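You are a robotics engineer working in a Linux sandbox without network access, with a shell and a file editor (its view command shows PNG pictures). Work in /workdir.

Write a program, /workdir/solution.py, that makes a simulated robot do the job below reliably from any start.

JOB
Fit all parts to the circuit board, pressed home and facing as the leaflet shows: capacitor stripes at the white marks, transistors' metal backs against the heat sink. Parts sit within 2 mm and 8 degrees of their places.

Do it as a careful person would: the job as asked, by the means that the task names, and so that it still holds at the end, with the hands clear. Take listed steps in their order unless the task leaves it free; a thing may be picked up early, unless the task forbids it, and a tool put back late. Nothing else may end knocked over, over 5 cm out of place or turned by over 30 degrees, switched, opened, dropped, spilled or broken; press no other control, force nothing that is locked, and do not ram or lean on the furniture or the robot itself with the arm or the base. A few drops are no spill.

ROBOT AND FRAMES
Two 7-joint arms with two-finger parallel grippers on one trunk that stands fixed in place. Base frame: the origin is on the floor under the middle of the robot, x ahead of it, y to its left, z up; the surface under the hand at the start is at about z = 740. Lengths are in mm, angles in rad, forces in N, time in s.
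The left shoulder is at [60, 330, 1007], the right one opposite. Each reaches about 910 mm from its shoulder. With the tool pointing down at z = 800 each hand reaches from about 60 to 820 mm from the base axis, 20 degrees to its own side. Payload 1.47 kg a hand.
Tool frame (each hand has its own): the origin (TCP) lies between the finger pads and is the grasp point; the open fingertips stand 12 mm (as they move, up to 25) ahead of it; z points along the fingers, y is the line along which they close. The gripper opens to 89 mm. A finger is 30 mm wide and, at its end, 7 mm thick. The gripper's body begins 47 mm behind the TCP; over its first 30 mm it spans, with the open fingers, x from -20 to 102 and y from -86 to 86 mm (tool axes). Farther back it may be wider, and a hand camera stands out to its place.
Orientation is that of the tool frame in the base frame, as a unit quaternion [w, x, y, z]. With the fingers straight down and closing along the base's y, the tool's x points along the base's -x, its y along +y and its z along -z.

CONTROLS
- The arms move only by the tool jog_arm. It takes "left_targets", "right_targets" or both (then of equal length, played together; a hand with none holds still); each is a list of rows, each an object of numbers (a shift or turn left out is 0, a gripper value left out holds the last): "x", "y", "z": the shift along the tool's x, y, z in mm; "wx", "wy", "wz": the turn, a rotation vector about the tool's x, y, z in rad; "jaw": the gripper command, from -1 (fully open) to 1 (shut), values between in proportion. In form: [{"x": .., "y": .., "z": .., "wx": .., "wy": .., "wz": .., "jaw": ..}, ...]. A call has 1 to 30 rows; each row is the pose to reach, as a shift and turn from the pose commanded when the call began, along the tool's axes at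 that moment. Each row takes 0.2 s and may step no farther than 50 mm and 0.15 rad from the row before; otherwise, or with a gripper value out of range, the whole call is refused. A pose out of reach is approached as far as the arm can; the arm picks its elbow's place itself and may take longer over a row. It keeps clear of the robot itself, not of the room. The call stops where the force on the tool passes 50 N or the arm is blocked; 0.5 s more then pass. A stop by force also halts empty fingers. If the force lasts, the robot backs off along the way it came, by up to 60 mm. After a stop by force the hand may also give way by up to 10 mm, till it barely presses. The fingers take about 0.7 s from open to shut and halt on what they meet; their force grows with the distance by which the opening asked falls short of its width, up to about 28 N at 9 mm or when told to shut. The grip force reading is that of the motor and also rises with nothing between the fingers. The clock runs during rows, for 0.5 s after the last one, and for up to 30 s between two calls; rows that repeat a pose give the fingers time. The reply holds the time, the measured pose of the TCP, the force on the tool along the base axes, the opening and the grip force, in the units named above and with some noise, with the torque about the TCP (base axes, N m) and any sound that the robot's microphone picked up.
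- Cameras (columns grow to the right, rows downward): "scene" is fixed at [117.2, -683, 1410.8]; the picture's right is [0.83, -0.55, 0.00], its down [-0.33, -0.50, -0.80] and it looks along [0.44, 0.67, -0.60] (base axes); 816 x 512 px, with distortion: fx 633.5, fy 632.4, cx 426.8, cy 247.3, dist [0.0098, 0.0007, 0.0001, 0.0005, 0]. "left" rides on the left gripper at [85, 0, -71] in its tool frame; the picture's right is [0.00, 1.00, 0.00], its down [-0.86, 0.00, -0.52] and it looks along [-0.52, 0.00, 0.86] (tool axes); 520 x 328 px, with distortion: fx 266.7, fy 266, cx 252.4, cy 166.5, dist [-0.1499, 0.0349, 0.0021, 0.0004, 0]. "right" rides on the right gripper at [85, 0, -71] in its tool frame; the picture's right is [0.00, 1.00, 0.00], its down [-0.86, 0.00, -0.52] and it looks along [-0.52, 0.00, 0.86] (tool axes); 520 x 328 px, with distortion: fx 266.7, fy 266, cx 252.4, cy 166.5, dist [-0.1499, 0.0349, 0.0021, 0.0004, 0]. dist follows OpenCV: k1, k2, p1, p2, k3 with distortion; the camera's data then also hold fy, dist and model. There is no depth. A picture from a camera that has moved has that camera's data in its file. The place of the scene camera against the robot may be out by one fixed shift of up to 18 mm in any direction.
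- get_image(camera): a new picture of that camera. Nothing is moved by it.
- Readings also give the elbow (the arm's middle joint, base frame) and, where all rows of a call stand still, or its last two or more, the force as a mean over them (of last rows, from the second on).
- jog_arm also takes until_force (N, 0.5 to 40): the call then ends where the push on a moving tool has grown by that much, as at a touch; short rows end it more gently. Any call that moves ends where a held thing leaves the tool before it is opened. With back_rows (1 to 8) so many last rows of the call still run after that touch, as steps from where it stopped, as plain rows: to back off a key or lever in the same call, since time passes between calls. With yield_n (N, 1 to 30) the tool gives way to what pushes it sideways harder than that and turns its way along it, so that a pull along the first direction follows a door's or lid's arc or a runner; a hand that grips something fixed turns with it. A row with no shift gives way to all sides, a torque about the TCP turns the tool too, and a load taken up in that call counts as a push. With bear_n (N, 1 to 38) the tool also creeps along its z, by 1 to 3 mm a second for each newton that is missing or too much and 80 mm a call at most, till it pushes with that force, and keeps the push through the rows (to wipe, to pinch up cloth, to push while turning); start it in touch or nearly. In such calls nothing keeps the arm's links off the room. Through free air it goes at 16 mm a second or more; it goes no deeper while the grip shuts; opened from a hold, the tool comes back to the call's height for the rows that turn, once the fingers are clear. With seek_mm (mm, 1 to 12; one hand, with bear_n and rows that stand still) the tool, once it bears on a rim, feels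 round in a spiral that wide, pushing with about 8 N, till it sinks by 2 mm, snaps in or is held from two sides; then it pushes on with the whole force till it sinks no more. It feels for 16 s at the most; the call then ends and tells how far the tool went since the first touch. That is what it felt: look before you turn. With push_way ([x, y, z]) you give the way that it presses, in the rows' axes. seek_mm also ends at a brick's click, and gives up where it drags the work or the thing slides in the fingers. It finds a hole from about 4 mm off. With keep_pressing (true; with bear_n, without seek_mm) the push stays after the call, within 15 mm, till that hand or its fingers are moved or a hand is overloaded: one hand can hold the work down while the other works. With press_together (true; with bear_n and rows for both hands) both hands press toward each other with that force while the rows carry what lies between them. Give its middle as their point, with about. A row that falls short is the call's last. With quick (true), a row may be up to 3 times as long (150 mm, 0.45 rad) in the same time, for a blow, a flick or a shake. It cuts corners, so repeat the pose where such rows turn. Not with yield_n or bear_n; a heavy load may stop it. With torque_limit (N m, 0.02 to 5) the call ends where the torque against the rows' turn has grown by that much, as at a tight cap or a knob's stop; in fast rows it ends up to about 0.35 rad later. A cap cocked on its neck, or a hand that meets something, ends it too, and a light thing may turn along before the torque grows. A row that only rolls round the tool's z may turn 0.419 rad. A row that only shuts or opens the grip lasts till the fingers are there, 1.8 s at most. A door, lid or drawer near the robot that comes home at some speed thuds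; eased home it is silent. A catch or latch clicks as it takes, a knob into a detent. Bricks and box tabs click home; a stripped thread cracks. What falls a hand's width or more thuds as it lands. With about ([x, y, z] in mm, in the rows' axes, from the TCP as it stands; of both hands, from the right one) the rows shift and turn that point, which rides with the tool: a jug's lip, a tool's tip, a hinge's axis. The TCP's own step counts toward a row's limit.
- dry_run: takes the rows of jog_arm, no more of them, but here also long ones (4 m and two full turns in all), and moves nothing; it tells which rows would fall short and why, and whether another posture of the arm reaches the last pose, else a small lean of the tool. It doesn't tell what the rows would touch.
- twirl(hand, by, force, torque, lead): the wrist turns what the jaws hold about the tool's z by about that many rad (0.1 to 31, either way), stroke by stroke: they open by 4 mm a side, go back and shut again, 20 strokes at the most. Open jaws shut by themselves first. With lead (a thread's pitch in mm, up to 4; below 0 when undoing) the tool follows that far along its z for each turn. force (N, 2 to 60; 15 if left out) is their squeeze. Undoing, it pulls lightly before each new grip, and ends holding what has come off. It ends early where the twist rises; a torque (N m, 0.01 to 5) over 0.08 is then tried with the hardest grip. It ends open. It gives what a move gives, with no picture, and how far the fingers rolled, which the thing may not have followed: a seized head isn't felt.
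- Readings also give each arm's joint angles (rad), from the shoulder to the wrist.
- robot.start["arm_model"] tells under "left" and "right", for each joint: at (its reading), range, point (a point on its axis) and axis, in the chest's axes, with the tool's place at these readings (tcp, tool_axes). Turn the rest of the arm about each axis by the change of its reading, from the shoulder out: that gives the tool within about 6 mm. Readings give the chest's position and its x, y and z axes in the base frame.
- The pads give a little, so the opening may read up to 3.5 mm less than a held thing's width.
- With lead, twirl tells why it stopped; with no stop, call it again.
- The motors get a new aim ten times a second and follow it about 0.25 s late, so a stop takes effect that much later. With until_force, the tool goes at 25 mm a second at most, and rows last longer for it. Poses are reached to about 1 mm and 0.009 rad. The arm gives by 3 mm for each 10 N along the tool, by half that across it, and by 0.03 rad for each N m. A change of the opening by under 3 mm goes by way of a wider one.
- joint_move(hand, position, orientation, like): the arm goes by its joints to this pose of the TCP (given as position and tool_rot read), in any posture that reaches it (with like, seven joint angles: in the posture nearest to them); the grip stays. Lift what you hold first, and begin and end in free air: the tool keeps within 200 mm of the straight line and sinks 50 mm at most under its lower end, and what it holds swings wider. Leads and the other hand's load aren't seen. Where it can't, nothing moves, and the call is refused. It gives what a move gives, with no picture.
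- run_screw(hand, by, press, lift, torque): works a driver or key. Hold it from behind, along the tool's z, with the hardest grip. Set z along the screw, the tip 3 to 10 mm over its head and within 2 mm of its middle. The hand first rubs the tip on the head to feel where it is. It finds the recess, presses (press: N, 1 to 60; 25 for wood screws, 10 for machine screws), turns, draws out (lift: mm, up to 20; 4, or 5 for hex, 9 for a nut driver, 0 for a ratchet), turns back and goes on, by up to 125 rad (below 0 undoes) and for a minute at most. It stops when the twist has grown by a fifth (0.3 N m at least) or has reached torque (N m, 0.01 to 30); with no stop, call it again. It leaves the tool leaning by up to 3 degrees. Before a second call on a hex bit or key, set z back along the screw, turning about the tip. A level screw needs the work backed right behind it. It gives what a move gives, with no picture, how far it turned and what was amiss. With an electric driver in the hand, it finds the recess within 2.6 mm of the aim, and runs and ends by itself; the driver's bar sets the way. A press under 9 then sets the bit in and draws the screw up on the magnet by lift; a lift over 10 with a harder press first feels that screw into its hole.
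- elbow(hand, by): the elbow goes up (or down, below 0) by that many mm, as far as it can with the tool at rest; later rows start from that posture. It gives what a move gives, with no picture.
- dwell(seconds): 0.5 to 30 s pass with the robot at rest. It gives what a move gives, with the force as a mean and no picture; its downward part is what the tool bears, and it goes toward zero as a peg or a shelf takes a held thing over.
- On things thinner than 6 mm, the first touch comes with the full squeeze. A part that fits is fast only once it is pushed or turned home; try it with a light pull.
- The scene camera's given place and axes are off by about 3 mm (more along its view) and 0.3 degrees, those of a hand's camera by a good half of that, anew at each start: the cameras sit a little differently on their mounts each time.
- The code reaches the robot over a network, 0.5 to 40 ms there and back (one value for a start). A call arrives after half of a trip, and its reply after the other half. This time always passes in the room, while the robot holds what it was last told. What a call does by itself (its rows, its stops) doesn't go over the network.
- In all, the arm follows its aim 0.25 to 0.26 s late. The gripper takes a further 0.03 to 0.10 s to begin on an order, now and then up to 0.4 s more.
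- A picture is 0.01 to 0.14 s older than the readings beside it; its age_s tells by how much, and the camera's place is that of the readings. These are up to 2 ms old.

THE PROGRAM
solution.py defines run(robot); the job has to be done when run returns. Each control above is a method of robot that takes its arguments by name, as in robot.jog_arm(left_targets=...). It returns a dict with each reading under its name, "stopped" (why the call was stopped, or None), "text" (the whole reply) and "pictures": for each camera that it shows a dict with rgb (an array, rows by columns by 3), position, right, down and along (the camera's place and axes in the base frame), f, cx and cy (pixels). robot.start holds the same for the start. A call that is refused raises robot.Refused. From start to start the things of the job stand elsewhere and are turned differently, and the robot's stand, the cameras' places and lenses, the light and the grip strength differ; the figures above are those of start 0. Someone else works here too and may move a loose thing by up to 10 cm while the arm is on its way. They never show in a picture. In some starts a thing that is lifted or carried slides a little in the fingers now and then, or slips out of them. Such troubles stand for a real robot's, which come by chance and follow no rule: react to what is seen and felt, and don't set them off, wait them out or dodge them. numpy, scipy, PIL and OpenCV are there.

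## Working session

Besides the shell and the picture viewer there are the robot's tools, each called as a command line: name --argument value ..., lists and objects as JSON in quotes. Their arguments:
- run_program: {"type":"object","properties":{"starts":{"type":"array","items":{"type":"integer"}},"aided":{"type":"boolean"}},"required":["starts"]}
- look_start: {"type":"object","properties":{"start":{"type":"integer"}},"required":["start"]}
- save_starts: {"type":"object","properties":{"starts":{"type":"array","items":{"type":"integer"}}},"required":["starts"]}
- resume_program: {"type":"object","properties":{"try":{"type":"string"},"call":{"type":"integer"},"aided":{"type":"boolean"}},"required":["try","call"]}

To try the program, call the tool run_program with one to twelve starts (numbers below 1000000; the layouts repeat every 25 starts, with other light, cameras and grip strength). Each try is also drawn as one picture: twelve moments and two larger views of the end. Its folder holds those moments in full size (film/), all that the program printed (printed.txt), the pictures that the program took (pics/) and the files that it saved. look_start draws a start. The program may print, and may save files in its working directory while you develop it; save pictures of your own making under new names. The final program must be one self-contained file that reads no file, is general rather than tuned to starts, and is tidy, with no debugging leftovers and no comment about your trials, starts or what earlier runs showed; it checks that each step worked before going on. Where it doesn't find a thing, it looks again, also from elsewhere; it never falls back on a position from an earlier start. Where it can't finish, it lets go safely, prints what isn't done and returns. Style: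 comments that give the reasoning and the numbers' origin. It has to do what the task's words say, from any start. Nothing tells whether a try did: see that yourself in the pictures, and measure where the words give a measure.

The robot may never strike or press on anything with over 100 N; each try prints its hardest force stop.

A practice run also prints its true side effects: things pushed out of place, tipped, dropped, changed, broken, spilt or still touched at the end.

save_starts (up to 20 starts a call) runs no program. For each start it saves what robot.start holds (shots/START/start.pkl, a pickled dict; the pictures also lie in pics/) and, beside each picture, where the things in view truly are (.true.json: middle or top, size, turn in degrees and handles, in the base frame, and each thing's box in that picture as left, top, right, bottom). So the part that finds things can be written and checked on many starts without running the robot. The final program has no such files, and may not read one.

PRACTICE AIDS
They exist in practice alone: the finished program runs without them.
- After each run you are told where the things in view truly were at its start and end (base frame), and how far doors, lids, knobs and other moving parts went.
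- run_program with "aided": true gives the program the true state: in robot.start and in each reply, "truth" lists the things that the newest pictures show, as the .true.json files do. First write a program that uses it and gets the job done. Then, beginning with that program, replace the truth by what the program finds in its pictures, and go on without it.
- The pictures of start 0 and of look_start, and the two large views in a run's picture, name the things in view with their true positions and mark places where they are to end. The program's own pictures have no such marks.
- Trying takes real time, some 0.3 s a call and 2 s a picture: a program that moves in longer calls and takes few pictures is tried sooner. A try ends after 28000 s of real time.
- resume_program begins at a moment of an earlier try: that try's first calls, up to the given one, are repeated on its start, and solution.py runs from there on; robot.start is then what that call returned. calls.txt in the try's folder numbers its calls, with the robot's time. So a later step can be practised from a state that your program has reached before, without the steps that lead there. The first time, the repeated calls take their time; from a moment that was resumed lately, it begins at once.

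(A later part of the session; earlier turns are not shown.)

```bash
cd /workdir; cat src/m0*.py src/m1*.py src/m2*.py
```

```text
"""Fits the fourteen loose parts to the controller board, in the leaflet's order.

Each arm first calibrates its camera on the board's solder rings; from then on all is
reckoned in the board's frame (origin in the middle of its top face, x away from the
robot, y to the left, z up; mm and rad). Parts are found by fitting solid models to
several pictures. A part is picked up, measured in the fingers by the other hand's
camera, passed to the other hand if it is held the wrong way for fitting, pressed home
and looked at once more. Sizes and colours were measured in the hand cameras' pictures.
"""
import contextlib
import copy
import functools
import itertools

import cv2
import numpy as np
from scipy.sparse.csgraph import dijkstra
from scipy.spatial.transform import Rotation

cv2.setNumThreads(1)
inv = np.linalg.inv
norm = np.linalg.norm
rad = np.radians
X, Y, Z = np.eye(3)
DOWN = np.diag([-1.0, 1.0, -1.0])  # the tool's axes with the fingers straight down
RANDOM = np.random.default_rng(0)


class Setback(Exception):
    """A step did not work; the part has to be looked for again."""


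class NoWay(Setback):
    """An arm can't get to a pose. Nothing was touched, so another pose may be tried."""


# ---------------------------------------------------------------- geometry

def unit(v):
    v = np.asarray(v, float)
    return v / (norm(v, axis=-1, keepdims=True) + 1e-12)


def cross(a, b):
    """np.cross along the last axis, without its overhead."""
    return a[..., [1, 2, 0]] * b[..., [2, 0, 1]] - a[..., [2, 0, 1]] * b[..., [1, 2, 0]]


def turn(vector):
    """Rotation matrices from rotation vectors."""
    vector = np.array(vector, float)
    return Rotation.from_rotvec(vector.reshape(-1, 3)).as_matrix().reshape(vector.shape + (3,))


def angle(R):
    """By how much rotation matrices (or poses) turn."""
    return np.arccos(np.clip((R[..., 0, 0] + R[..., 1, 1] + R[..., 2, 2] - 1) / 2, -1, 1))


def pose(R=np.eye(3), p=(0, 0, 0)):
    """4 x 4 poses from rotations and positions; either may be a stack."""
    R, p = np.asarray(R, float), np.asarray(p, float)
    T = np.zeros(np.broadcast_shapes(R.shape[:-2], p.shape[:-1]) + (4, 4))
    T[..., :3, :3], T[..., :3, 3], T[..., 3, 3] = R, p, 1
    return T


def shift(p):
    return pose(p=p)


def apply(T, points):
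    """Points of a pose's own frame, in the frame that the pose is given in."""
    points = np.asarray(points, float)
    place = T[..., :3, 3] if points.ndim == 1 else T[..., None, :3, 3]
    return points @ T[..., :3, :3].swapaxes(-1, -2) + place


def facing(z, x):
    """The rotation with this z axis and an x axis as near to x as can be."""
    z = unit(z)
    y = unit(np.cross(z, x))
    return np.stack([np.cross(y, z), y, z], -1)


def compass(azimuth, elevation=0.0):
    azimuth, elevation = np.broadcast_arrays(azimuth, elevation)
    flat = np.cos(elevation)
    return np.stack([flat * np.cos(azimuth), flat * np.sin(azimuth), np.sin(elevation)], -1)


def box(x, y, z, stuff=0):
    """A box from its three ranges: a pose whose last row holds half sizes and a material."""
    ends = np.array([x, y, z], float)
    b = shift(ends.mean(1))
    b[3] = *abs(ends[:, 1] - ends[:, 0]) / 2, stuff
    return b


def placed(T, boxes):
    """Boxes moved by a pose, or by each of a stack of poses."""
    out = np.empty(np.broadcast_shapes(T.shape[:-2] + (1, 4, 4), boxes.shape))
    out[..., :3, :] = T[..., None, :3, :3] @ boxes[..., :3, :]
    out[..., :3, 3] += T[..., None, :3, 3]
    out[..., 3, :] = boxes[..., 3, :]
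    return out


def gaps(A, B, far=30.0):
    """For each set of boxes in the stack A, its least gap to the boxes B (up to far).

    B is one set or a stack like A. The gap is the widest one along the fifteen
    separating axes: never more than the true distance, and below 0 on overlap.
    """
    most = max(1, 100000 // max(1, A.shape[1] * B.shape[-3] + 10))
    if len(A) > most:  # in portions, to keep the memory small
        return np.concatenate([gaps(A[k:k + most], B if B.ndim == 3 else B[k:k + most], far)
                               for k in range(0, len(A), most)])
    least = np.full(len(A), float(far))
    span_a, span_b = ((abs(S[..., :3, :3]) @ S[..., 3, :3, None])[..., 0] for S in (A, B))
    near = True
    for k in range(3):
        apart = abs(A[..., :, None, k, 3] - B[..., None, :, k, 3])
        near = near & (apart - span_a[..., :, None, k] - span_b[..., None, :, k] < far)
    n, i, j = np.nonzero(near)
    a, b = A[n, i], B[j] if B.ndim == 3 else B[n, j]
    C = a[:, :3, :3].swapaxes(1, 2) @ b[:, :3, :3]
    t = (b[:, None, :3, 3] - a[:, None, :3, 3]) @ a[:, :3, :3]
    own, other = np.broadcast_to(np.eye(3), C.shape), C.swapaxes(1, 2)
    crossed = unit(np.cross(own[:, :, None], other[:, None]).reshape(-1, 9, 3) + 1e-7)
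    axes = np.concatenate([own, other, crossed], 1)
    wide = (abs(axes @ t.swapaxes(1, 2)) - abs(axes) @ a[:, 3, :3, None]
            - abs(axes @ C) @ b[:, 3, :3, None])
    np.minimum.at(least, n, wide.max((1, 2)))
    return least


def cast(eye, rays, boxes):
    """How far unit rays from eye go till they meet a box (10 m at most), and that box's material."""
    rays, depth, stuff = np.float32(rays.T), np.full(len(rays), 1e4, np.float32), np.zeros(len(rays), int)
    for b in np.float32(boxes):
        to, reach = b[:3, 3] - np.float32(eye), norm(b[3, :3])
        k = np.flatnonzero(to @ rays > (np.sqrt(to @ to - reach ** 2) if to @ to > reach ** 2 else -np.inf))
        if len(k):
            slope = 1 / (b[:3, :3].T @ rays[:, k] + 1e-9)
            middle, half = (to @ b[:3, :3])[:, None] * slope, b[3, :3, None] * abs(slope)
            enter, leave = (middle - half).max(0), (middle + half).min(0)
            hit = (enter < leave) & (enter > 0) & (enter < depth[k])
            depth[k[hit]], stuff[k[hit]] = enter[hit], b[3, 3]
    return depth, stuff


def gauss_newton(residuals, x, rounds=4):
    for _ in range(rounds):
        r = residuals(x)
        J = np.array([(residuals(x + 1e-3 * e) - r) / 1e-3 for e in np.eye(len(x))]).T
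        x = x - np.linalg.lstsq(J, r, rcond=None)[0]
    return x


def spread_out(features, cost, count, taken=(), enough=1.0):
    """Indices of cheap candidates whose features differ from each other's and from those taken."""
    chosen, taken = [], list(taken)
    for _ in range(min(count, len(cost))):
        apart = np.min([norm(features - t, axis=1) for t in taken] + [np.full(len(cost), enough)], 0)
        chosen.append(int(np.argmax(apart - 0.25 * cost)))
        taken.append(features[chosen[-1]])
    return chosen


# ---------------------------------------------------------------- the bench

(UNKNOWN, WOOD, MAT, FOAM, PCB, STEEL, BLACK, METAL, WHITE, BLUE, GREEN, RED, YELLOW, ORANGE,
 COPPER, GOLD, FINS, PRINT, PIN, FINGER, GILT) = range(21)

TABLE_HEIGHT = 740.0  # in the base frame, from the task
TABLE, MAT_TOP, FOAM_TOP = -30.0, -19.0, -7.0  # heights against the board's top face
FOAM_PADS = [np.array([-10.0, y, FOAM_TOP]) for y in (248, -248)]

BENCH = np.array([
    box((-235, 600), (-900, 900), (-90, TABLE), WOOD),
    box((-205, 135), (-360, 360), (-40, MAT_TOP - 0.5), WOOD),  # the tray under the mat
    box((-195, 125), (-350, 350), (-40, MAT_TOP), MAT),
    box((-115, 95), (153, 343), (-40, FOAM_TOP), FOAM),
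    box((-115, 95), (-343, -153), (-40, FOAM_TOP), FOAM),
    box((-80, 80), (-124, 124), (-40, -0.1), STEEL),  # the fixture
    box((-65, 65), (-105, 105), (-40, 0), PCB),
    *(box(x, (s * 102, s * 121), (-40, 5), STEEL) for x in ((-33, -23), (21, 31)) for s in (1, -1)),  # its clamps
    box((-18, 14), (-98, -66), (-5, 10.5), STEEL),  # the relay's socket
    box((-55.5, -44.5), (-18, 22), (-5, 8.5), WHITE),  # the card's slot
    box((-56.5, -43.5), (-60.5, -27.5), (-5, 10.5), ORANGE),  # the fuse holders
    box((-56.5, -43.5), (-99.5, -66.5), (-5, 10.5), YELLOW)])

ROOM = np.array([
    box((-1500, 600), (625, 700), (-90, 900)), box((430, 600), (-900, 700), (-90, 900)),  # walls
    box((-1500, -440), (575, 700), (200, 900)),  # the hooks of the pegboard beside the left elbow
    box((-350, 600), (-1500, -760), (-90, 280))])  # the things on the next bench

LOOSE_LAYER = box((-235, 300), (-560, 560), (TABLE, 22))[None]  # where a part may be that has not been seen

# The solder rings (x, y, outer radius): heat sink, transistors, capacitors, choke, terminals.
RINGS = np.array([(52, y, 3.0) for y in (64, -64)]
                 + [(38.35, y + d, 2.1) for y in (54, 18, -18, -54) for d in (5.45, 0, -5.45)]
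                 + [(-2, y + d, 2.2) for y in (80, 40, 0) for d in (5, -5)]
                 + [(-2, -40 + d, 2.3) for d in (8, -8)]
                 + [(-52, y + d, 2.3) for y in (84, 48) for d in (6.5, -6.5)])
RING_POINTS = RINGS * [1, 1, 0]

# The leaflet is a sheet 420 wide that leans back by 30 degrees from its foot.
LEAFLET_LEAN = turn(rad(30) * Y)
LEAFLET = np.concatenate([placed(pose(LEAFLET_LEAN), box((0, 5), (-210, 210), (0, 310), WHITE)[None]),
                          box((0, 190), (-210, 210), (0, 2), WHITE)[None]])


def height_map():
    """The bench's height at each whole mm, from -500 to 500 both ways."""
    heights = np.full((1001, 1001), TABLE, np.float32)
    for b in BENCH[1:]:
        (i0, j0), (i1, j1) = (np.int32(500 + b[:2, 3] + s * b[3, :2]) for s in (-1, 1))
        heights[i0:i1, j0:j1] = np.maximum(heights[i0:i1, j0:j1], b[2, 3] + b[3, 2])
    return cv2.erode(heights, np.ones((5, 5), np.uint8))  # steps are known to 2 mm only


HEIGHTS = height_map()
RIMS = cv2.dilate(HEIGHTS, np.ones((19, 19), np.uint8))  # the highest within 7 mm


def support(points, heights=HEIGHTS):
    """The height of the bench under these points."""
    at = np.clip(points[..., :2] + 500, 0, 1000).astype(int)
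    return heights[at[..., 0], at[..., 1]]


# ---------------------------------------------------------------- the parts
# A part's frame has its origin where it meets the board (or its socket), and the board's
# axes when it faces as the leaflet shows.

class Prism:
    """A convex outline (anticlockwise, in the two axes after axis) drawn out along axis."""

    def __init__(self, outline, axis, span, stuff, edges=True):
        self.stuff = stuff
        low, high = (np.roll(np.c_[np.full(len(outline), s), outline], axis, 1) for s in span)
        n = len(outline)
        self.corners = np.r_[low, high]
        self.faces = [np.array([low[k - 1], low[k], high[k], high[k - 1]]) for k in range(n)] + [low[::-1], high]
        self.normals = np.array([unit(np.cross(f[1] - f[0], f[2] - f[1])) for f in self.faces])
        self.offsets = np.array([f[0] @ m for f, m in zip(self.faces, self.normals)])
        m = self.normals
        self.edges = [e for k in range(n) for e in ((low[k - 1], low[k], m[k], m[n]),
                                                    (high[k - 1], high[k], m[k], m[n + 1]),
                                                    (low[k], high[k], m[k], m[(k + 1) % n])) if edges]

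    def depth(self, points):
        """How deep points lie inside."""
        return (self.offsets - points @ self.normals.T).min(-1)


def block(x, y, z, stuff, edges=True):
    return Prism([(x[0], y[0]), (x[1], y[0]), (x[1], y[1]), (x[0], y[1])], 2, z, stuff, edges)


def rod(centre, radius, axis, span, stuff, sides=24):
    return Prism(centre + radius * compass(np.arange(sides) * 2 * np.pi / sides)[:, :2], axis, span, stuff)


def about(middle, size):
    return middle - size / 2, middle + size / 2


def pins(ys, length, thick=1.1, wide=1.1, top=0):
    return [block(about(0, thick), about(y, wide), (-length, top), PIN) for y in ys]


def even_fractions(n):
    """n points spread evenly over the unit square (the R2 sequence)."""
    return (0.5 + np.arange(n)[:, None] * [0.7548776662, 0.5698402910]) % 1


AROUND = compass(2.399963 * np.arange(200), np.arcsin(np.linspace(-0.995, 0.995, 200)))  # even directions
CUBE_TURNS = Rotation.create_group("O").as_matrix()
HALF_TURNS = np.array([np.eye(3), turn(np.pi * X), turn(np.pi * Y), turn(np.pi * Z)])


class Kind:
    """A kind of part: its looks, its bulk, where the pads may take it and where it belongs.

    boxes: its bulk. holds: (closing axis, width, box that the pads may press on, extra cost).
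    lookalikes: turns about its middle that leave the outline much the same.
    either_way: it may also be fitted turned by half a turn.
    back: the material of a broad face, which may be nearly all that shows of it.
    """

    def __init__(self, name, prisms, boxes, holds, homes, lookalikes, either_way=False, back=None, spacing=1.0):
        self.name, self.prisms, self.boxes, self.holds = name, prisms, np.array(boxes), holds
        self.homes = [shift(p) for p in homes]
        self.round = len(holds) > 6  # the pads may take it from any side
        self.ways = [np.eye(4), pose(turn(np.pi * Z))] if either_way else [np.eye(4)]
        self.corners = np.concatenate([p.corners for p in prisms])
        self.pin_length, self.height = -self.corners[:, 2].min(), self.corners[:, 2].max()
        self.middle = self.boxes[0, :3, 3]
        self.radius = norm(self.corners - self.middle, axis=1).max()
        self.lookalikes = shift(self.middle) @ pose(lookalikes) @ shift(-self.middle)
        self.materials = sorted({p.stuff for p in prisms})
        self.sample_faces(spacing)
        self.sample_edges(1.3 * spacing)
        main = np.bincount(self.layers, self.areas).argmax()  # the material that shows most
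        self.boxes[:, 3, 3] = self.stuff = self.materials[main]
        self.looks = [main] + ([self.materials.index(back)] if back else [])

    def buried(self, points, own, depth):
        return np.any([p.depth(points) > depth for p in self.prisms if p is not own], 0)

    def sample_faces(self, spacing):
        """Points spread over the outer surface, and a few of them for quick searches."""
        rows = []
        for prism in self.prisms:
            for face, normal in zip(prism.faces, prism.normals):
                a, b = face[1:-1] - face[0], face[2:] - face[0]
                areas = np.cumsum(norm(np.cross(a, b), axis=1)) / 2
                n = int(np.ceil(areas[-1] / spacing ** 2))
                k = np.searchsorted(areas, (np.arange(n) + 0.5) / n * areas[-1])
                f = even_fractions(n)
                f = np.where(f.sum(1, keepdims=True) > 1, 1 - f, f)
                points = face[0] + f[:, :1] * a[k] + f[:, 1:] * b[k]
                points = points[~self.buried(points + 0.02 * normal, prism, 0)]
                rest = *normal, areas[-1] / n, self.materials.index(prism.stuff)
                rows.append(np.c_[points, np.tile(rest, (len(points), 1))])
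        rows = np.concatenate(rows)
        self.points, self.normals, self.areas, self.layers = rows[:, :3], rows[:, 3:6], rows[:, 6], rows[:, 7].astype(int)
        # Pins and marks tell which way a part faces, so they get more than their share of weight and points.
        self.areas *= np.clip((np.bincount(self.layers, self.areas) / self.areas.sum()) ** -0.5 / 2.5, 1, 5)[self.layers]
        density = np.bincount(self.layers, self.areas)[self.layers] ** -0.5
        total = np.cumsum(self.areas * density)
        self.few = np.searchsorted(total, (np.arange(400) + 0.5) / 400 * total[-1])
        self.few_areas = np.float32([np.maximum(self.normals[self.few] @ d, 0) * total[-1] / 400 / density[self.few]
                                     * ~self.hidden(self.points[self.few], 200 * d) for d in AROUND])

    def sample_edges(self, spacing):
        """Points on the edges: place, direction, the two faces' normals and the length they stand for."""
        rows = []
        for prism in (p for p in self.prisms if p.edges):
            own = []
            for a, b, m1, m2 in prism.edges:
                n = int(np.ceil(norm(b - a) / spacing))
                own += [np.r_[a + (k + 0.5) / n * (b - a), unit(b - a), m1, m2, norm(b - a) / n]
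                        for k in range(n) if norm(b - a) > 0.7]
            own = np.array(own)
            # An edge that runs over another prism is buried just outside both of its faces.
            sunk = self.buried(own[:, :3] + 0.1 * (own[:, 6:9] + own[:, 9:12]), prism, 0)
            rows.append(own[~sunk])
        self.edges = np.concatenate(rows)

    def hidden(self, points, eye):
        """Which of its points the part itself hides from an eye (all in its own frame)."""
        hidden = np.zeros(len(points), bool)
        for prism in (p for p in self.prisms if np.ptp(p.corners, axis=0).min() > 1.2):
            start = prism.normals @ points.T - prism.offsets[:, None] + 0.15
            end = (prism.normals @ eye - prism.offsets + 0.15)[:, None]
            t = start / (start - end + 1e-9)
            enter = np.where(start > 0, np.where(end < 0, t, 2), 0).max(0)
            hidden |= enter < np.where((start <= 0) & (end > 0), t, 1).min(0)
        return hidden


def hold(axis, x, y, z, extra=0.0):
    bulk = box(x, y, z)
    return np.eye(3)[axis], 2 * bulk[3, axis], bulk, extra


def transistor():
    body = (-2.5, 2.5), (-8, 8), (3.5, 24.5)
    prisms = [block(*body, BLACK), block((2, 2.6), (-6.8, 6.8), (4.7, 24.3), METAL)] + pins((-5.45, 0, 5.45), 8.5, 0.6, 1.2, 3.5)
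    # Pads on its flat faces keep to the upper half, so that some of the body shows beside them.
    holds = [hold(0, *body[:2], (12.5, 24.5)), hold(1, *body, 0.5)]
    return Kind("transistor", prisms, [box(*body), box((-0.5, 0.5), (-6, 6), (-8.5, 3.5))], holds,
                [(38.35, y, 0) for y in (54, 18, -18, -54)], HALF_TURNS, back=METAL, spacing=0.7)


def heat_sink():
    body = (-9.7, 9.7), (-74.7, 74.7), (0, 37.6)
    fins = block((-6, 9.75), (-72.7, 72.7), (-0.05, 37.65), FINS, edges=False)
    return Kind("heat sink", [block(*body, GOLD), fins] + pins((-64, 64), 8, 2.6, 2.6),
                [box(*body)] + [box((-1.5, 1.5), about(y, 3), (-8, 0)) for y in (-64, 64)],
                [hold(0, *body), hold(2, *body)], [(52, 0, 0)], HALF_TURNS, back=GOLD, spacing=2.0)


def capacitor():
    stripe = 12.6 * compass(rad(np.linspace(57, 123, 5)))[:, :2]
    prisms = [rod((0, 0), 12.5, 2, (0, 32), BLUE), rod((0, 0), 10.3, 2, (31.5, 32.1), WHITE),
              Prism(stripe, 2, (1.5, 31), WHITE), block((-4.3, 4.3), (8, 12.5), (31.5, 32.3), WHITE)] + pins((-5, 5), 6)
    # Three slabs stand for the round can.
    slabs = [placed(pose(turn(rad(a) * Z)), box((-12.5, 12.5), (-6, 6), (0, 32))[None])[0] for a in (0, 60, 120)]
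    holds = [(compass(a), 25, placed(pose(turn(a * Z)), box((-12.5, 12.5), (-1, 1), (1, 31))[None])[0], 0)
             for a in rad(np.arange(0, 180, 15))]
    spins = turn(rad(np.arange(0, 360, 20))[:, None] * Z)
    return Kind("capacitor", prisms, slabs + [box((-0.7, 0.7), (-5.7, 5.7), (-6, 0))], holds,
                [(-2, y, 0) for y in (80, 40, 0)], np.r_[spins, turn(np.pi * X) @ spins])


def relay():
    body = (-13.7, 13.7), (-13.7, 13.7), (0, 24.5)
    blades = [block(about(8, 0.8), about(0, 6.3), (-9.5, 0), PIN)] + [
        block(about(x, 6.3), about(y, 0.8), (-9.5, 0), PIN) for x, y in ((-1.2, 8.5), (-1.2, -8.5), (-7.5, 0))]
    text = [block((0.8, 4.6), (-7.5, 7.5), (24, 24.55), PRINT, False), block((-4.6, -0.8), (-10.5, 10.5), (24, 24.55), PRINT, False)]
    return Kind("relay", [block(*body, BLACK)] + blades + text, [box(*body), box((-11, 8.5), (-9, 9), (-9.5, 0))],
                [hold(0, *body), hold(1, *body), hold(2, (-9, 8), (-8, 8), (-9.5, 24.5), 4)], [(-2, -82, 10.5)], CUBE_TURNS)


def choke():
    foot = (-8, 8), (-13, 13), (0, 2.5)
    prisms = [rod((0, 15.7), 12.6, 0, (-5, 5), COPPER),
              block(*foot, BLACK)] + pins((-8, 8), 6, 1.3, 1.3)
    ring = [placed(pose(turn(rad(a) * X), 15.7 * Z), box((-6.5, 6.5), (-13, 13), (-6.2, 6.2))[None])[0] for a in (0, 60, 120)]
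    holds = [hold(0, (-6.3, 6.3), (-8, 8), (8, 25.5)), hold(1, (-5, 5), (-13, 13), (0, 17))]
    return Kind("choke", prisms, ring + [box(*foot), box((-0.7, 0.7), (-8.7, 8.7), (-6, 0))], holds,
                [(-2, -40, 0)], turn(rad(np.arange(0, 360, 30))[:, None] * X), either_way=True)


def terminal():
    body = (-7, 7), (-13, 13), (0, 18)
    prisms = ([Prism([(0, -7), (11, -7), (18, -4), (18, 7), (0, 7)], 1, (-13, 13), GREEN)] + pins((-6.5, 6.5), 6, 1.2, 1.2)
              + [block((-7.1, -6.5), about(y, 7), (2.5, 9.5), BLACK) for y in (-6.5, 6.5)]
              + [rod((1.5, y), 3, 2, (17.5, 19), METAL, 12) for y in (-6.5, 6.5)])
    holds = [hold(0, (-7, 7), (-13, 13), (0, 11)), hold(1, (-6, 7), (-13, 13), (0, 18)), hold(2, (-1, 1), (-7, 7), (-6, 19), 5)]
    return Kind("terminal", prisms, [box(*body), box((-0.7, 0.7), (-7.2, 7.2), (-6, 0))], holds,
                [(-52, y, 0) for y in (84, 48)], CUBE_TURNS[abs(CUBE_TURNS[:, 1, 1]) > 0.5])


def fuse(name, stuff, y):
    body = (-4.3, 4.3), (-14.5, 14.5), (0, 21)
    prisms = ([block((-3.6, 3.6), (-14.5, 14.5), (0, 18), stuff), block((-4.4, 4.4), (-14.5, 14.5), (18, 21), stuff)]
              + pins((-8.25, 8.25), 9, 0.8, 8))
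    return Kind(name, prisms, [box(*body), box((-0.5, 0.5), (-12.3, 12.3), (-9, 0))],
                [hold(0, *body), hold(1, *body), hold(2, (-0.5, 0.5), (-12, 12), (-9, 21), 4)],
                [(-50, y, 10.5)], CUBE_TURNS[CUBE_TURNS[:, 0, 0] > 0.5], either_way=True)


def logic_card():
    sheet = (-0.8, 0.8), (-18, 18), (0, 26)
    header, chip = ((-2.5, 2.5), (-17, 17), (0, 3)), ((-3.3, -0.5), (-7, 7), (8.3, 22.3))
    tabs = [block((-0.8, 0.8), y, (-7, 0), GOLD) for y in ((-15, -6.2), (-1.1, 15))]
    pads = [block((-1.1, -0.5), about(y, 4.4), about(z, 2.4), GILT, False) for y in (-12.7, 12.7) for z in (8.2, 13, 17.8, 22.6)]
    return Kind("logic card", [block(*sheet, RED), block(*header, BLACK), block(*chip, BLACK)] + tabs + pads,
                [box(*sheet), box(*header), box(*chip), box((-0.8, 0.8), (-15, 15), (-7, 0))],
                [hold(0, *sheet), hold(1, *sheet, 0.5)], [(-50, 2, 8.5)], HALF_TURNS)


def kinds_in_order():
    """The kinds of parts in the order of the leaflet's steps."""
    return [transistor(), heat_sink(), capacitor(), relay(), choke(), terminal(),
            fuse("yellow fuse", YELLOW, -83), fuse("orange fuse", ORANGE, -44), logic_card()]


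class Part:
    """One part, where it was last seen."""

    def __init__(self, kind, T):
        self.kind, self.pose = kind, T
        self.home = None  # its place on the board, once it is fitted
        self.lead = 0.0  # how sure it is which way it faces
        self.failed_grasps, self.setbacks = [], 0

    @property
    def fitted(self):
        return self.home is not None

    @property
    def middle(self):
        return apply(self.pose, self.kind.middle)

    def boxes(self):
        return placed(self.pose, self.kind.boxes)
```

```bash
cd /workdir; cat src/m5*.py src/m6*.py
```

```text
# ---------------------------------------------------------------- hands and arms

OPEN = 89.0  # the widest opening, from the task
CAMERA = np.array([85.0, 0, -71])  # its place and view in the tool frame, from the task
CAMERA_VIEW = unit([-0.5165, 0, 0.8563])
PAD_HALF = 15.5  # half a finger's width
GIVE = 0.3  # by so much the opening reads less than what is held
FINGER_BOXES = 8  # so many of the hand's boxes are fingers and their links


def tip(width):
    """How far the fingertips stand ahead of the TCP: they swing on links 55 mm long."""
    return np.sqrt(55.0 ** 2 - (35.5 - (OPEN - np.minimum(width, OPEN)) / 2) ** 2) - 30


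def hand_boxes(width, opened=None):
    """The hand in its tool frame; with opened, all that the fingers sweep between the two."""
    inner, outer, end = width / 2, (opened or width) / 2, tip(width)
    back = tip(opened or width) - 41
    fingers = [box((-x, x), (s * a, s * b), z, FINGER) for x, a, b, z in (
        (PAD_HALF, inner, outer + 6.5, (back, end)),  # pad
        (8.5, inner + 6.5, outer + 14, (back, end - 8)),  # rib
        (14, inner, outer + 32, (back - 13, end - 41)),  # knuckle
        (14, 0, max(57, outer + 45), (-70, back - 13))) for s in (1, -1)]
    return np.array(fingers + [
        box((-26, 34), (-54, 54), (-80, -42)), box((-38, 40), (-54, 54), (-155, -70)),  # body
        box((-58, -30), (-25, 25), (-122, -80)),  # plug
        box((72, 113), (-16, 16), (-100, -62), FINGER), box((30, 95), (-8, 8), (-145, -88), FINGER),  # camera
        box((-46, 46), (-46, 46), (-300, -150))])  # wrist


def downward_turns(leans, step):
    """Tool rotations that lean from straight down by these degrees to eight sides, each rolled all round."""
    tilts = [rad(a) * compass(t) for a in leans for t in (rad(np.arange(0, 360, 45)) if a else [0])]
    return (turn(tilts)[:, None] @ turn(rad(np.arange(0, 360, step))[:, None] * Z) @ DOWN).reshape(-1, 3, 3)


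def limb(a, b, radius):
    """Boxes round the stretches from a to b."""
    T = pose(facing(b - a, Z + 0.01 * X), (a + b) / 2)
    T[:, 3, :2], T[:, 3, 2], T[:, 3, 3] = radius, norm(b - a, axis=1) / 2 + 0.7 * radius, UNKNOWN
    return T


class Arm:
    """One arm: its kinematics, what it holds and its ways of moving."""

    def __init__(self, cell, side):
        self.cell, self.side = cell, side
        self.sign = 1 if side == "left" else -1
        self.other = None
        self.held = None  # the part in the fingers
        self.grip = None  # its pose in the tool frame
        self.held_width = 0.0  # the opening read when it was taken
        self.parked = False
        self.balance = np.zeros(3)  # its camera's colour cast
        self.model = cell.robot.start["arm_model"][side]
        self.zero, self.range = np.array(self.model["at"]), np.array(self.model["range"])
        self.set_frames(shift((0, 0, TABLE_HEIGHT - TABLE)), np.eye(4))

    def set_frames(self, base, mount):
        """base: the board's pose in this arm's readings; mount: the camera's true pose against its given one."""
        self.base, self.mount = base, mount
        start, m = self.cell.robot.start, self.model
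        chest = inv(base) @ pose(np.array(start["chest axes"]).T, start["chest position"])
        self.points = apply(chest, m["point"])
        self.axes = unit(np.array(m["axis"]) @ chest[:3, :3].T)
        K = np.cross(np.eye(3), self.axes[:, None])
        self.rodrigues = np.stack([np.broadcast_to(np.eye(3), K.shape), K, K @ K], 1).reshape(7, 3, 9)
        self.tool_at_zero = chest @ pose(Rotation.from_matrix(np.array(m["tool_axes"]).T).as_matrix(), m["tcp"])
        self.shoulder = self.points[1]

    def reading(self, name):
        return self.cell.readings[f"{self.side}_{name}"]

    @property
    def tool(self):
        w, *xyz = self.reading("tool_rot")
        return inv(self.base) @ pose(Rotation.from_quat([*xyz, w]).as_matrix(), self.reading("position"))

    @property
    def width(self):
        return self.reading("gripper_width")

    @property
    def joints(self):
        return np.array(self.reading("joint angles"))

    def forward(self, q):
        """Tool poses, and the joints' points and axes, for a stack of joint angles."""
        d = (q - self.zero).T
        turns = (np.stack([np.ones_like(d), np.sin(d), 1 - np.cos(d)], -1) @ self.rodrigues).reshape(7, len(q), 3, 3)
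        for j in range(1, 7):
            turns[j] = turns[j - 1] @ turns[j]
        # A joint's own turn leaves its point and its axis where they are.
        axes, links = ((turns.reshape(7, 3 * len(q), 3) @ v[..., None]).reshape(7, len(q), 3) for v in (
            self.axes, np.diff(self.points, axis=0, append=self.tool_at_zero[None, :3, 3])))
        ends = self.points[0] + np.cumsum(links, 0)
        return pose(turns[6] @ self.tool_at_zero[:3, :3], ends[6]), (ends - links).swapaxes(0, 1), axes.swapaxes(0, 1)

    def solve(self, T, rounds=22):
        """Joint angles for tool poses, elbow up, and how awkward they are (inf: out of reach).

        Damped least squares. The spare freedom keeps the arm in one upright plane, except
        where the upper arm leans back: then it leans straight back, not out toward the wall.
        """
        wrist = apply(T, (0, 0, -250)) - self.shoulder
        q = np.tile([0, 0.2, 0, 1.3, 0, 1.0, 0], (len(T), 1))
        heading = np.arctan2(wrist[:, 1], wrist[:, 0])
        q[:, 0] = heading * self.axes[0, 2]
        cost = np.full(len(T), np.inf)
        live = np.flatnonzero(norm(wrist, axis=1) < 760)
        if not len(live):
            return q, cost
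        goal, a = T[live], q[live]
        now, _, axes = self.forward(a)
        roll = now[:, :3, :3].swapaxes(1, 2) @ goal[:, :3, :3]
        a[:, 6] += (np.arctan2(roll[:, 1, 0] - roll[:, 0, 1], roll[:, 0, 0] + roll[:, 1, 1])
                    * (axes[:, 6] * now[:, :3, 2]).sum(1))
        for k in range(rounds):
            now, points, axes = self.forward(a)
            error = np.c_[(goal - now)[:, :3, 3] / 300,
                          cross(now[:, :3, :3].swapaxes(1, 2), goal[:, :3, :3].swapaxes(1, 2)).sum(1) / 2]
            Jt = np.concatenate([cross(axes, now[:, None, :3, 3] - points) / 300, axes], 2)
            J = Jt.swapaxes(1, 2)
            wish = np.zeros_like(a)
            if k < rounds - 4:
                back = np.clip((0.15 - a[:, 1]) / 0.4, 0, 1) * (heading[live] * self.sign < 0)
                wish[:, 0], wish[:, 2] = -0.6 * back * a[:, 0], -0.6 * (1 - back) * a[:, 2]
            step = wish + (Jt @ np.linalg.solve(J @ Jt + 1e-3 * np.eye(6),
                                                error[..., None] - J @ wish[..., None]))[..., 0]
            a += step * np.minimum(1, 0.6 / (abs(step).max(1, keepdims=True) + 1e-9))
            a[:, :6] = np.clip(a[:, :6], self.range[:6, 0] + 0.1, self.range[:6, 1] - 0.1)
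        a[:, 6] = (a[:, 6] + np.pi) % (2 * np.pi) - np.pi
        # The elbow is all but straight at 0.65, the wrist's axes line up at 0, the roll ends at 3.05.
        good = ((norm(error, axis=1) < 0.004) & (angle(inv(now) @ goal) < 0.1)
                & (a[:, 3] > 0.68) & (a[:, 5] > 0.15) & (abs(a[:, 6]) < 2.92))
        awkward = (3 * np.maximum(0, 0.95 - a[:, 3]) + 4 * np.maximum(0, 0.4 - a[:, 5])
                   + np.maximum(0, abs(a[:, 6]) - 2.5) + 0.5 * np.maximum(0, abs(a[:, 4]) - 1.6)
                   + 2 * np.maximum(0, a[:, 5] - 2.4) + 4 * np.maximum(0, a[:, 3] - 2.7))
        q[live], cost[live] = a, np.where(good, awkward, np.inf)
        return q, cost

    def links(self, q):
        """Boxes round the upper arm, the elbow, the forearm and the wrist's motor."""
        _, p, axes = self.forward(q)
        along = axes[:, 4] * np.sign(((p[:, 4] - p[:, 3]) * axes[:, 4]).sum(1, keepdims=True))
        bend = p[:, 4] - 340 * along
        return np.stack([limb(p[:, 1], p[:, 2], 62), limb(bend, p[:, 4], 50),
                         limb(p[:, 3] - 85 * axes[:, 3], p[:, 3] + 85 * axes[:, 3], 50),
                         limb(p[:, 4] - 35 * axes[:, 5], p[:, 4] + 35 * axes[:, 5], 48)], 1)

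    def load(self):
        """The hand and what it holds, in the tool frame."""
        boxes = hand_boxes(self.width)
        return np.concatenate([boxes, placed(self.grip, self.held.kind.boxes)]) if self.held else boxes

    def body(self, q, T=None, load=None):
        """All boxes of the arm in these postures."""
        T = self.forward(q)[0] if T is None else T
        return np.concatenate([placed(T, self.load() if load is None else load), self.links(q)], 1)

    def body_now(self):
        return self.body(self.joints[None], self.tool[None])[0]

    def resting_room(self):
        """The parked arm's boxes, grown by the 50 mm that the robot wants between its arms."""
        boxes = self.body(self.solve(self.rest_pose()[None])[0], load=hand_boxes(OPEN))[0]
        boxes[:, 3, :3] += 50
        return boxes

    def photograph(self):
        return Picture(self.cell.robot.get_image(camera=self.side)["pictures"][self.side], self)

    def jog(self, rows, **guards):
        self.parked &= all(set(row) == {"jaw"} for row in rows)
        return self.cell.command("jog_arm", **{f"{self.side}_targets": rows}, **guards)

    def set_width(self, width):
        if width < OPEN or self.width < OPEN - 3:
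            self.jog([{"jaw": float(np.clip(1 - 2 * width / OPEN, -1, 1))}])

    def slide(self, T, step=25.0, rest=1, **guards):
        """Goes straight to a pose by steps of so many mm a row; returns why it stopped early, or None."""
        D = inv(self.tool) @ T
        whole = np.r_[D[:3, 3], Rotation.from_matrix(D[:3, :3]).as_rotvec()]
        n = int(np.clip(np.ceil(max(norm(whole[:3]) / step, norm(whole[3:]) / 0.12)), 1, 30 - rest))
        rows = [dict(zip(("x", "y", "z", "wx", "wy", "wz"), map(float, whole * min(1, (k + 1) / n))))
                for k in range(n + rest)]
        return self.jog(rows, **guards)["stopped"]

    def nudge(self, by, **options):
        """Slides by a shift along the board's axes."""
        return self.slide(shift(by) @ self.tool, **options)

    def path_is_free(self, a, b, obstacles, margin):
        """Whether the joints may go evenly from a to b, also by joint_move's own limits."""
        s = np.linspace(0, 1, 6 + int(8 * abs(a - b).max()))[:, None]
        q = a + s * (b - a)
        T = self.forward(q)[0]
        p = T[:, :3, 3]
        if norm(p - p[0] - s * (p[-1] - p[0]), axis=1).max() > 180 or p[:, 2].min() < p[[0, -1], 2].min() - 40:
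            return False
        body = self.body(q, T)
        for boxes in obstacles:  # it keeps the margin, or draws away where an end of the path is nearer
            room = gaps(body, boxes)
            ends = np.where(s[:, 0] < 0.5, room[0], room[-1])
            if (room < np.minimum(margin, ends - 2 + 2 * margin * np.minimum(s, 1 - s)[:, 0])).any():
                return False
        return True

    def way_points(self, T):
        """Where the hand is, T, and poses to go by: at rest, and above, behind and all round these two."""
        ends = np.array([self.tool, T])
        inward = unit((self.shoulder - ends[:, :3, 3]) * (1, 1, 0))
        aside = shift(RANDOM.normal((-20, 30 * self.sign, 50), 50, (7, 1, 3))) @ ends
        return np.concatenate([ends, [self.rest_pose(), self.rest_pose(True)], shift(110 * Z + 60 * inward) @ ends,
                               ends @ shift(-70 * Z), *aside])

    def travel(self, T, margins=(20, 20, 9)):
        """Goes to a pose through free air, by the quickest chain of way points that is clear."""
        stops, obstacles = self.way_points(T), (self.cell.things(), self.cell.unexplored, self.other.body_now())
        q, awkward = self.solve(stops)
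        if np.isinf(awkward[1]):
            raise NoWay("a pose is out of reach")
        room = gaps(self.body(q, stops), np.concatenate(obstacles))
        q[0], awkward[0] = self.joints, 0
        awkward[2:][room[2:] < margins[0]] = np.inf
        if self.held:  # beyond the bench's edge, a part that slips would fall to the floor
            awkward += 4 * (stops[:, 0, 3] < -180)
        # A leg takes a second, and another for each rad. Legs are checked only as they are needed.
        times = 1 + abs(q[:, None] - q).max(2) + (awkward[:, None] + awkward) / 2
        clear, at, refusals = set(), 0, 0
        while at != 1:
            onward, way = dijkstra(times, indices=1, return_predecessors=True)[1], [at]
            while way[-1] not in (1, -9999):
                way.append(onward[way[-1]])
            if way[-1] != 1:
                if len(margins) == 1:
                    raise NoWay("no free way for the arm")
                return self.travel(T, margins[1:])
            for a, b in sorted(set(itertools.pairwise(way)) - clear, key=min):
                if not self.path_is_free(q[a], q[b], obstacles, margins[0]):
                    times[a, b] = times[b, a] = np.inf
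                    break
                clear.add((a, b))
            else:
                if self.swing(stops[way[1]], q[way[1]]):
                    at = way[1]
                    continue
                times[at, way[1]] = times[way[1], at] = np.inf
                refusals += 1
                if refusals == 4:
                    raise NoWay("the robot refuses to go there")

    def swing(self, T, q):
        """Goes by the joints to a pose and posture; False if the robot refuses.

        With a load, joint_move takes no turn of much over 2.5 rad, so long ways are cut up.
        """
        way = np.linspace(self.joints, q, 13)
        poses = self.forward(way)[0]
        turning = max(angle(inv(poses[:-1]) @ poses[1:]).sum(), abs(way[-1] - way[0]).max())
        legs = min(4, int(turning / 2.2) + 1) if self.held else 1
        poses[-1], self.parked = T, False
        for k in range(12 // legs, 13, 12 // legs):
            goal = self.base @ poses[k]
            *xyz, w = Rotation.from_matrix(goal[:3, :3]).as_quat()
            try:
                reply = self.cell.command("joint_move", hand=self.side, position=goal[:3, 3].tolist(),
                                          orientation=[float(c) for c in (w, *xyz)], like=way[k].tolist())
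            except self.cell.robot.Refused:
                return False
            if reply["stopped"]:
                raise Setback(f"the arm was stopped on its way: {reply['stopped']}")
        return True

    def roll_to(self, angle7):
        """Turns the last joint alone."""
        q = np.r_[self.joints[:6], angle7]
        now, then = self.forward(np.array([self.joints, q]))[0]
        if not self.swing(self.tool @ inv(now) @ then, q):
            raise NoWay("the wrist could not be turned")

    def rest_pose(self, ahead=False):
        """High up beside the arm's own shoulder, or ahead of it; the wrist's roll is in mid-range."""
        place = (400, self.sign * 270, 1020) if ahead else (300, self.sign * 380, 1020)
        return inv(self.base) @ pose(turn(np.pi * Z) @ DOWN, place)

    def draw_elbow_in(self):
        """Takes the posture that solve() prefers, with the tool where it is."""
        q, cost = self.solve(self.tool[None])
        q[0, 6] = np.clip(self.joints[6] + (q[0, 6] - self.joints[6] + np.pi) % (2 * np.pi) - np.pi, -2.9, 2.9)
        T = self.forward(q)[0][0]
        if norm(T[:3, 3] - self.tool[:3, 3]) < 20:
            self.swing(T, q[0])

    def park(self):
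        if not self.parked:
            self.travel(self.rest_pose())
            self.parked = True

    def viewpoints(self, target, distance, leans=(0, 20, 40)):
        """Reachable, free tool poses whose camera looks at target: poses, view directions, joints, costs."""
        R, obstacles = downward_turns(leans, 30), self.cell.obstacles()
        views = R @ CAMERA_VIEW
        T = pose(R, target - distance * views - R @ CAMERA)
        keep = (views[:, 2] < -0.6) & (gaps(placed(T, hand_boxes(OPEN)), obstacles) > 22)
        T, views = T[keep], views[keep]
        q, cost = self.solve(T)
        keep = np.isfinite(cost) & (gaps(self.links(q), obstacles) > 25)
        return T[keep], views[keep], q[keep], (cost + np.arccos(np.clip(-T[:, 2, 2], -1, 1)))[keep]

    def photograph_from(self, poses, q):
        """Pictures from these poses, always going on to the nearest one; unreachable ones are left out."""
        todo, pictures = list(range(len(poses))), []
        if todo:
            self.other.park()
            self.set_width(OPEN)
        while todo:
            k = min(todo, key=lambda k: abs(q[k] - self.joints).max())
            todo.remove(k)
            try:
                self.travel(poses[k])
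            except Setback:
                continue
            pictures.append(self.photograph())
        return pictures


# ---------------------------------------------------------------- the workplace

class Cell:
    """The robot, and all that is known about the things on the bench."""

    def __init__(self, robot):
        self.robot, self.readings = robot, robot.start
        self.left, self.right = self.arms = [Arm(self, "left"), Arm(self, "right")]
        self.left.other, self.right.other = self.right, self.left
        self.kinds, self.parts = kinds_in_order(), []
        self.gone = {}  # for a kind, where a part of it was before it fell or was moved
        self.blanks = []  # kinds and places where a part was thought to be, and wasn't
        self.snapped = False  # whether a part was heard to snap home
        self.bench = self.leaflet = np.zeros((0, 4, 4))
        # Where the hands don't go for lack of knowledge: at first, low over the bench and into its far half.
        self.unexplored = np.array([box((200, 1200), (-900, 900), (-90, 60)), box((660, 1200), (-900, 900), (0, 260))])

    def command(self, name, **arguments):
        """Moves the robot, and notices a snap or a part that has left the fingers."""
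        reply = self.readings = getattr(self.robot, name)(**arguments)
        self.snapped |= "snap" in reply["text"]
        arm = self.holder()
        if arm and arm.width < 0.5 * arm.held_width - 0.3:
            arm.held.pose = arm.tool @ arm.grip
            self.forget(arm.held)
            arm.held = None
            raise Setback("it slipped out of the fingers")
        if name == "joint_move" and "left the tool" in (reply["stopped"] or "") and not arm:
            return self.command(name, **arguments)  # late news of a slip that was noticed before
        return reply

    def holder(self):
        return next((arm for arm in self.arms if arm.held), None)

    def forget(self, part):
        self.parts.remove(part)
        self.gone[part.kind] = np.r_[part.middle[:2], support(part.middle) + 10]

    def fixed(self):
        """The bench, the leaflet and the scene camera."""
        camera = apply(inv(self.right.base), self.robot.start["pictures"]["scene"]["position"])
        return np.concatenate([self.bench, self.leaflet, box(*(camera[:, None] + [-40, 40]))[None]])

    def things(self, but=None):
        """The boxes of all that stands on the bench."""
        held = [arm.held for arm in self.arms]
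        return np.concatenate([self.fixed()] + [p.boxes() for p in self.parts if p is not but and p not in held])

    def obstacles(self):
        return np.concatenate([self.things(), self.unexplored])

    def loose(self, but):
        return np.concatenate([np.zeros((0, 4, 4))] + [p.boxes() for p in self.parts if not p.fitted and p is not but])

    def nearer_arm(self, point):
        return min(self.arms, key=lambda arm: norm(point - arm.shoulder))

    def find_board(self):
        """Looks from above till the board shows, and takes its frame for both arms."""
        for arm in self.arms:
            arm.draw_elbow_in()
        for x, y, lean in ((420, 0, -12), (420, -150, 0), (420, 150, 0), (330, 0, -25), (520, 0, -20)):
            arm = self.left if y > 0 else self.right
            # The camera is on the robot's side of the hand, so that it looks down and ahead.
            T = pose(turn(-rad(lean) * Y) @ DOWN, (x, y, 320))
            for picture in arm.photograph_from([T], arm.solve(T[None])[0]):
                for board in rough_board_poses(picture)[:1]:
                    for a in self.arms:
                        a.set_frames(a.base @ board, a.mount)
                    self.bench = np.concatenate([BENCH, ROOM])
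                    # The leaflet stands somewhere behind the tray.
                    behind = placed(shift((170, 0, TABLE)) @ pose(LEAFLET_LEAN), box((0, 200), (-630, 630), (0, 310))[None])
                    self.unexplored = np.concatenate([LOOSE_LAYER, behind])
                    return arm
        raise Setback("the circuit board was not found")

    def calibrate(self, arm):
        """Five views of the board with the wrist turned far apart fix the camera's place on the hand."""
        pictures, taken = [], []
        for count in (5, 3, 3):
            T, views, q, cost = arm.viewpoints(np.zeros(3), 215, (0, 15, 30))
            features = np.c_[T[:, :3, 0], 1.5 * views]
            k = spread_out(features, cost - 3 * views[:, 2] ** 2, count, taken, 2.0)
            taken += list(features[k])
            pictures += arm.photograph_from(T[k], q[k])
            if calibrate(arm, pictures) >= 4:
                return pictures
        raise Setback(f"the {arm.side} camera could not be calibrated on the board")

    def overview(self, arm, scatter=0.0):
        """Pictures of the arm's half of the bench, each from another side than its neighbours."""
        poses, joints, taken = [], [], []
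        for x, y in ((-130, 70), (-130, 230), (-120, 400), (20, 420), (-10, 300), (0, 170), (150, 70), (160, 230), (150, 390)):
            place = np.array([x, arm.sign * y, MAT_TOP]) + RANDOM.normal(0, scatter, 3) * (1, 1, 0)
            T, views, q, cost = arm.viewpoints(place, 250, (0, 20))
            for k in spread_out(views, cost - 3 * views[:, 2] ** 2 + RANDOM.normal(0, scatter / 60, len(T)), 1, taken[-2:], 0.6):
                poses.append(T[k])
                joints.append(q[k])
                taken.append(views[k])
        return arm.photograph_from(poses, joints)

    def survey(self):
        """Finds the board, the leaflet and the parts."""
        first, pictures = self.find_board(), []
        for arm in (first, first.other):
            pictures += self.calibrate(arm)[::3]
            own = self.overview(arm)
            arm.balance = colour_balance(own)
            pictures += own
        T, sureness = find_leaflet(pictures)
        if sureness > 0.5:
            self.leaflet, self.unexplored = placed(T, LEAFLET), LOOSE_LAYER
        self.take_stock(pictures)

    def take_stock(self, pictures):
        """Finds all loose parts anew in pictures of the whole bench."""
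        self.parts, self.blanks = [p for p in self.parts if p.fitted], []
        wanted = {kind: len(kind.homes) - sum(p.kind is kind for p in self.parts) for kind in self.kinds}
        self.parts += find_parts(wanted, pictures, self.things())

    def bench_pictures(self):
        return self.overview(self.left, 35) + self.overview(self.right, 35)

    def close_pictures(self, place, radius, count=3):
        """Pictures of a place from different sides, as close as the open hand can safely come."""
        arm, pictures = self.nearer_arm(place), []
        for arm, distance in itertools.product((arm, arm.other), 165 + 0.65 * radius + np.array([0, 50])):
            T, views, q, cost = arm.viewpoints(place, distance)
            others = self.things()
            others = others[norm(others[:, :3, 3] - place, axis=1) > 0.6 * radius]
            # Views that something stands in the way of cost more.
            cost += [3 * np.mean(cast(eye, unit(place + 8 * AROUND[100::20] - eye), others)[0] < distance - radius)
                     for eye in apply(T, CAMERA)]
            k = spread_out(views, cost + RANDOM.normal(0, 0.3, len(T)), count - len(pictures))
            pictures += arm.photograph_from(T[k], q[k])
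            if len(pictures) == count:
                break
        return pictures

    def look_at(self, part, least):
        """Measures a loose part and its neighbours from close by; False, and forgotten, if it isn't there."""
        pictures = []
        for _ in range(2):  # a second look where the first leaves doubt
            pictures += self.close_pictures(part.middle, part.kind.radius)
            for p in self.parts:
                if p is not part and not p.fitted and norm(p.middle - part.middle) < p.kind.radius + part.kind.radius + 30:
                    fit = locate(p.kind, p.middle, pictures, self.things(but=p), seeds=[p.pose])
                    p.pose = fit.pose if fit and fit.quality > 0.9 else p.pose
            fit = locate(part.kind, part.middle, pictures, self.things(but=part), seeds=[part.pose])
            if not fit or fit.quality < 0.5 or fit.quality > 1.1 and fit.lead > SURE / 3:
                break
        if fit and fit.quality > least:
            part.pose, part.lead = fit.pose, fit.lead
            return True
        self.give_up(part)
        return False

    def give_up(self, part):
        self.blanks.append((part.kind, part.middle))
        self.forget(part)

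    def search(self, kind, pictures, least):
        """A part that these pictures hint at and a close look bears out, or None."""
        for part in find_parts({kind: 3}, pictures, self.things(), 0.6, [at for k, at in self.blanks if k is kind]):
            self.parts.append(part)
            there = self.look_at(part, least)
            self.gone.pop(kind, None)
            if there:
                return part
        return None

    def known_part(self, kind, least):
        """A loose part of this kind, of those seen so far. One that is gone can't be far, and may be in the way."""
        while True:
            if kind in self.gone:
                part = (self.search(kind, self.close_pictures(self.gone.pop(kind), 140, 4), least)
                        or self.search(kind, self.bench_pictures(), least))
                if part:
                    return part
            parts = [p for p in self.parts if p.kind is kind and not p.fitted]
            if not parts:
                return None
            # What lies on the board goes first, then what lies clear of the others.
            part = min(parts, key=lambda p: p.setbacks - 9 * (support(p.middle) > FOAM_TOP)
                       - gaps(p.boxes()[None], self.loose(p), 15)[0] / 20)
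            if self.look_at(part, least):
                return part

    def next_part(self, kind):
        """A loose part of this kind, just measured; None if none is found on the whole bench."""
        part = self.known_part(kind, 0.9)
        for least in (0.9, 0.8, 0.65):  # the later, the poorer a likeness is worth a try
            if not part:
                pictures = self.bench_pictures()
                self.take_stock(pictures)  # it may have been taken for something else
                part = self.known_part(kind, least) or self.search(kind, pictures, least)
        return part
```

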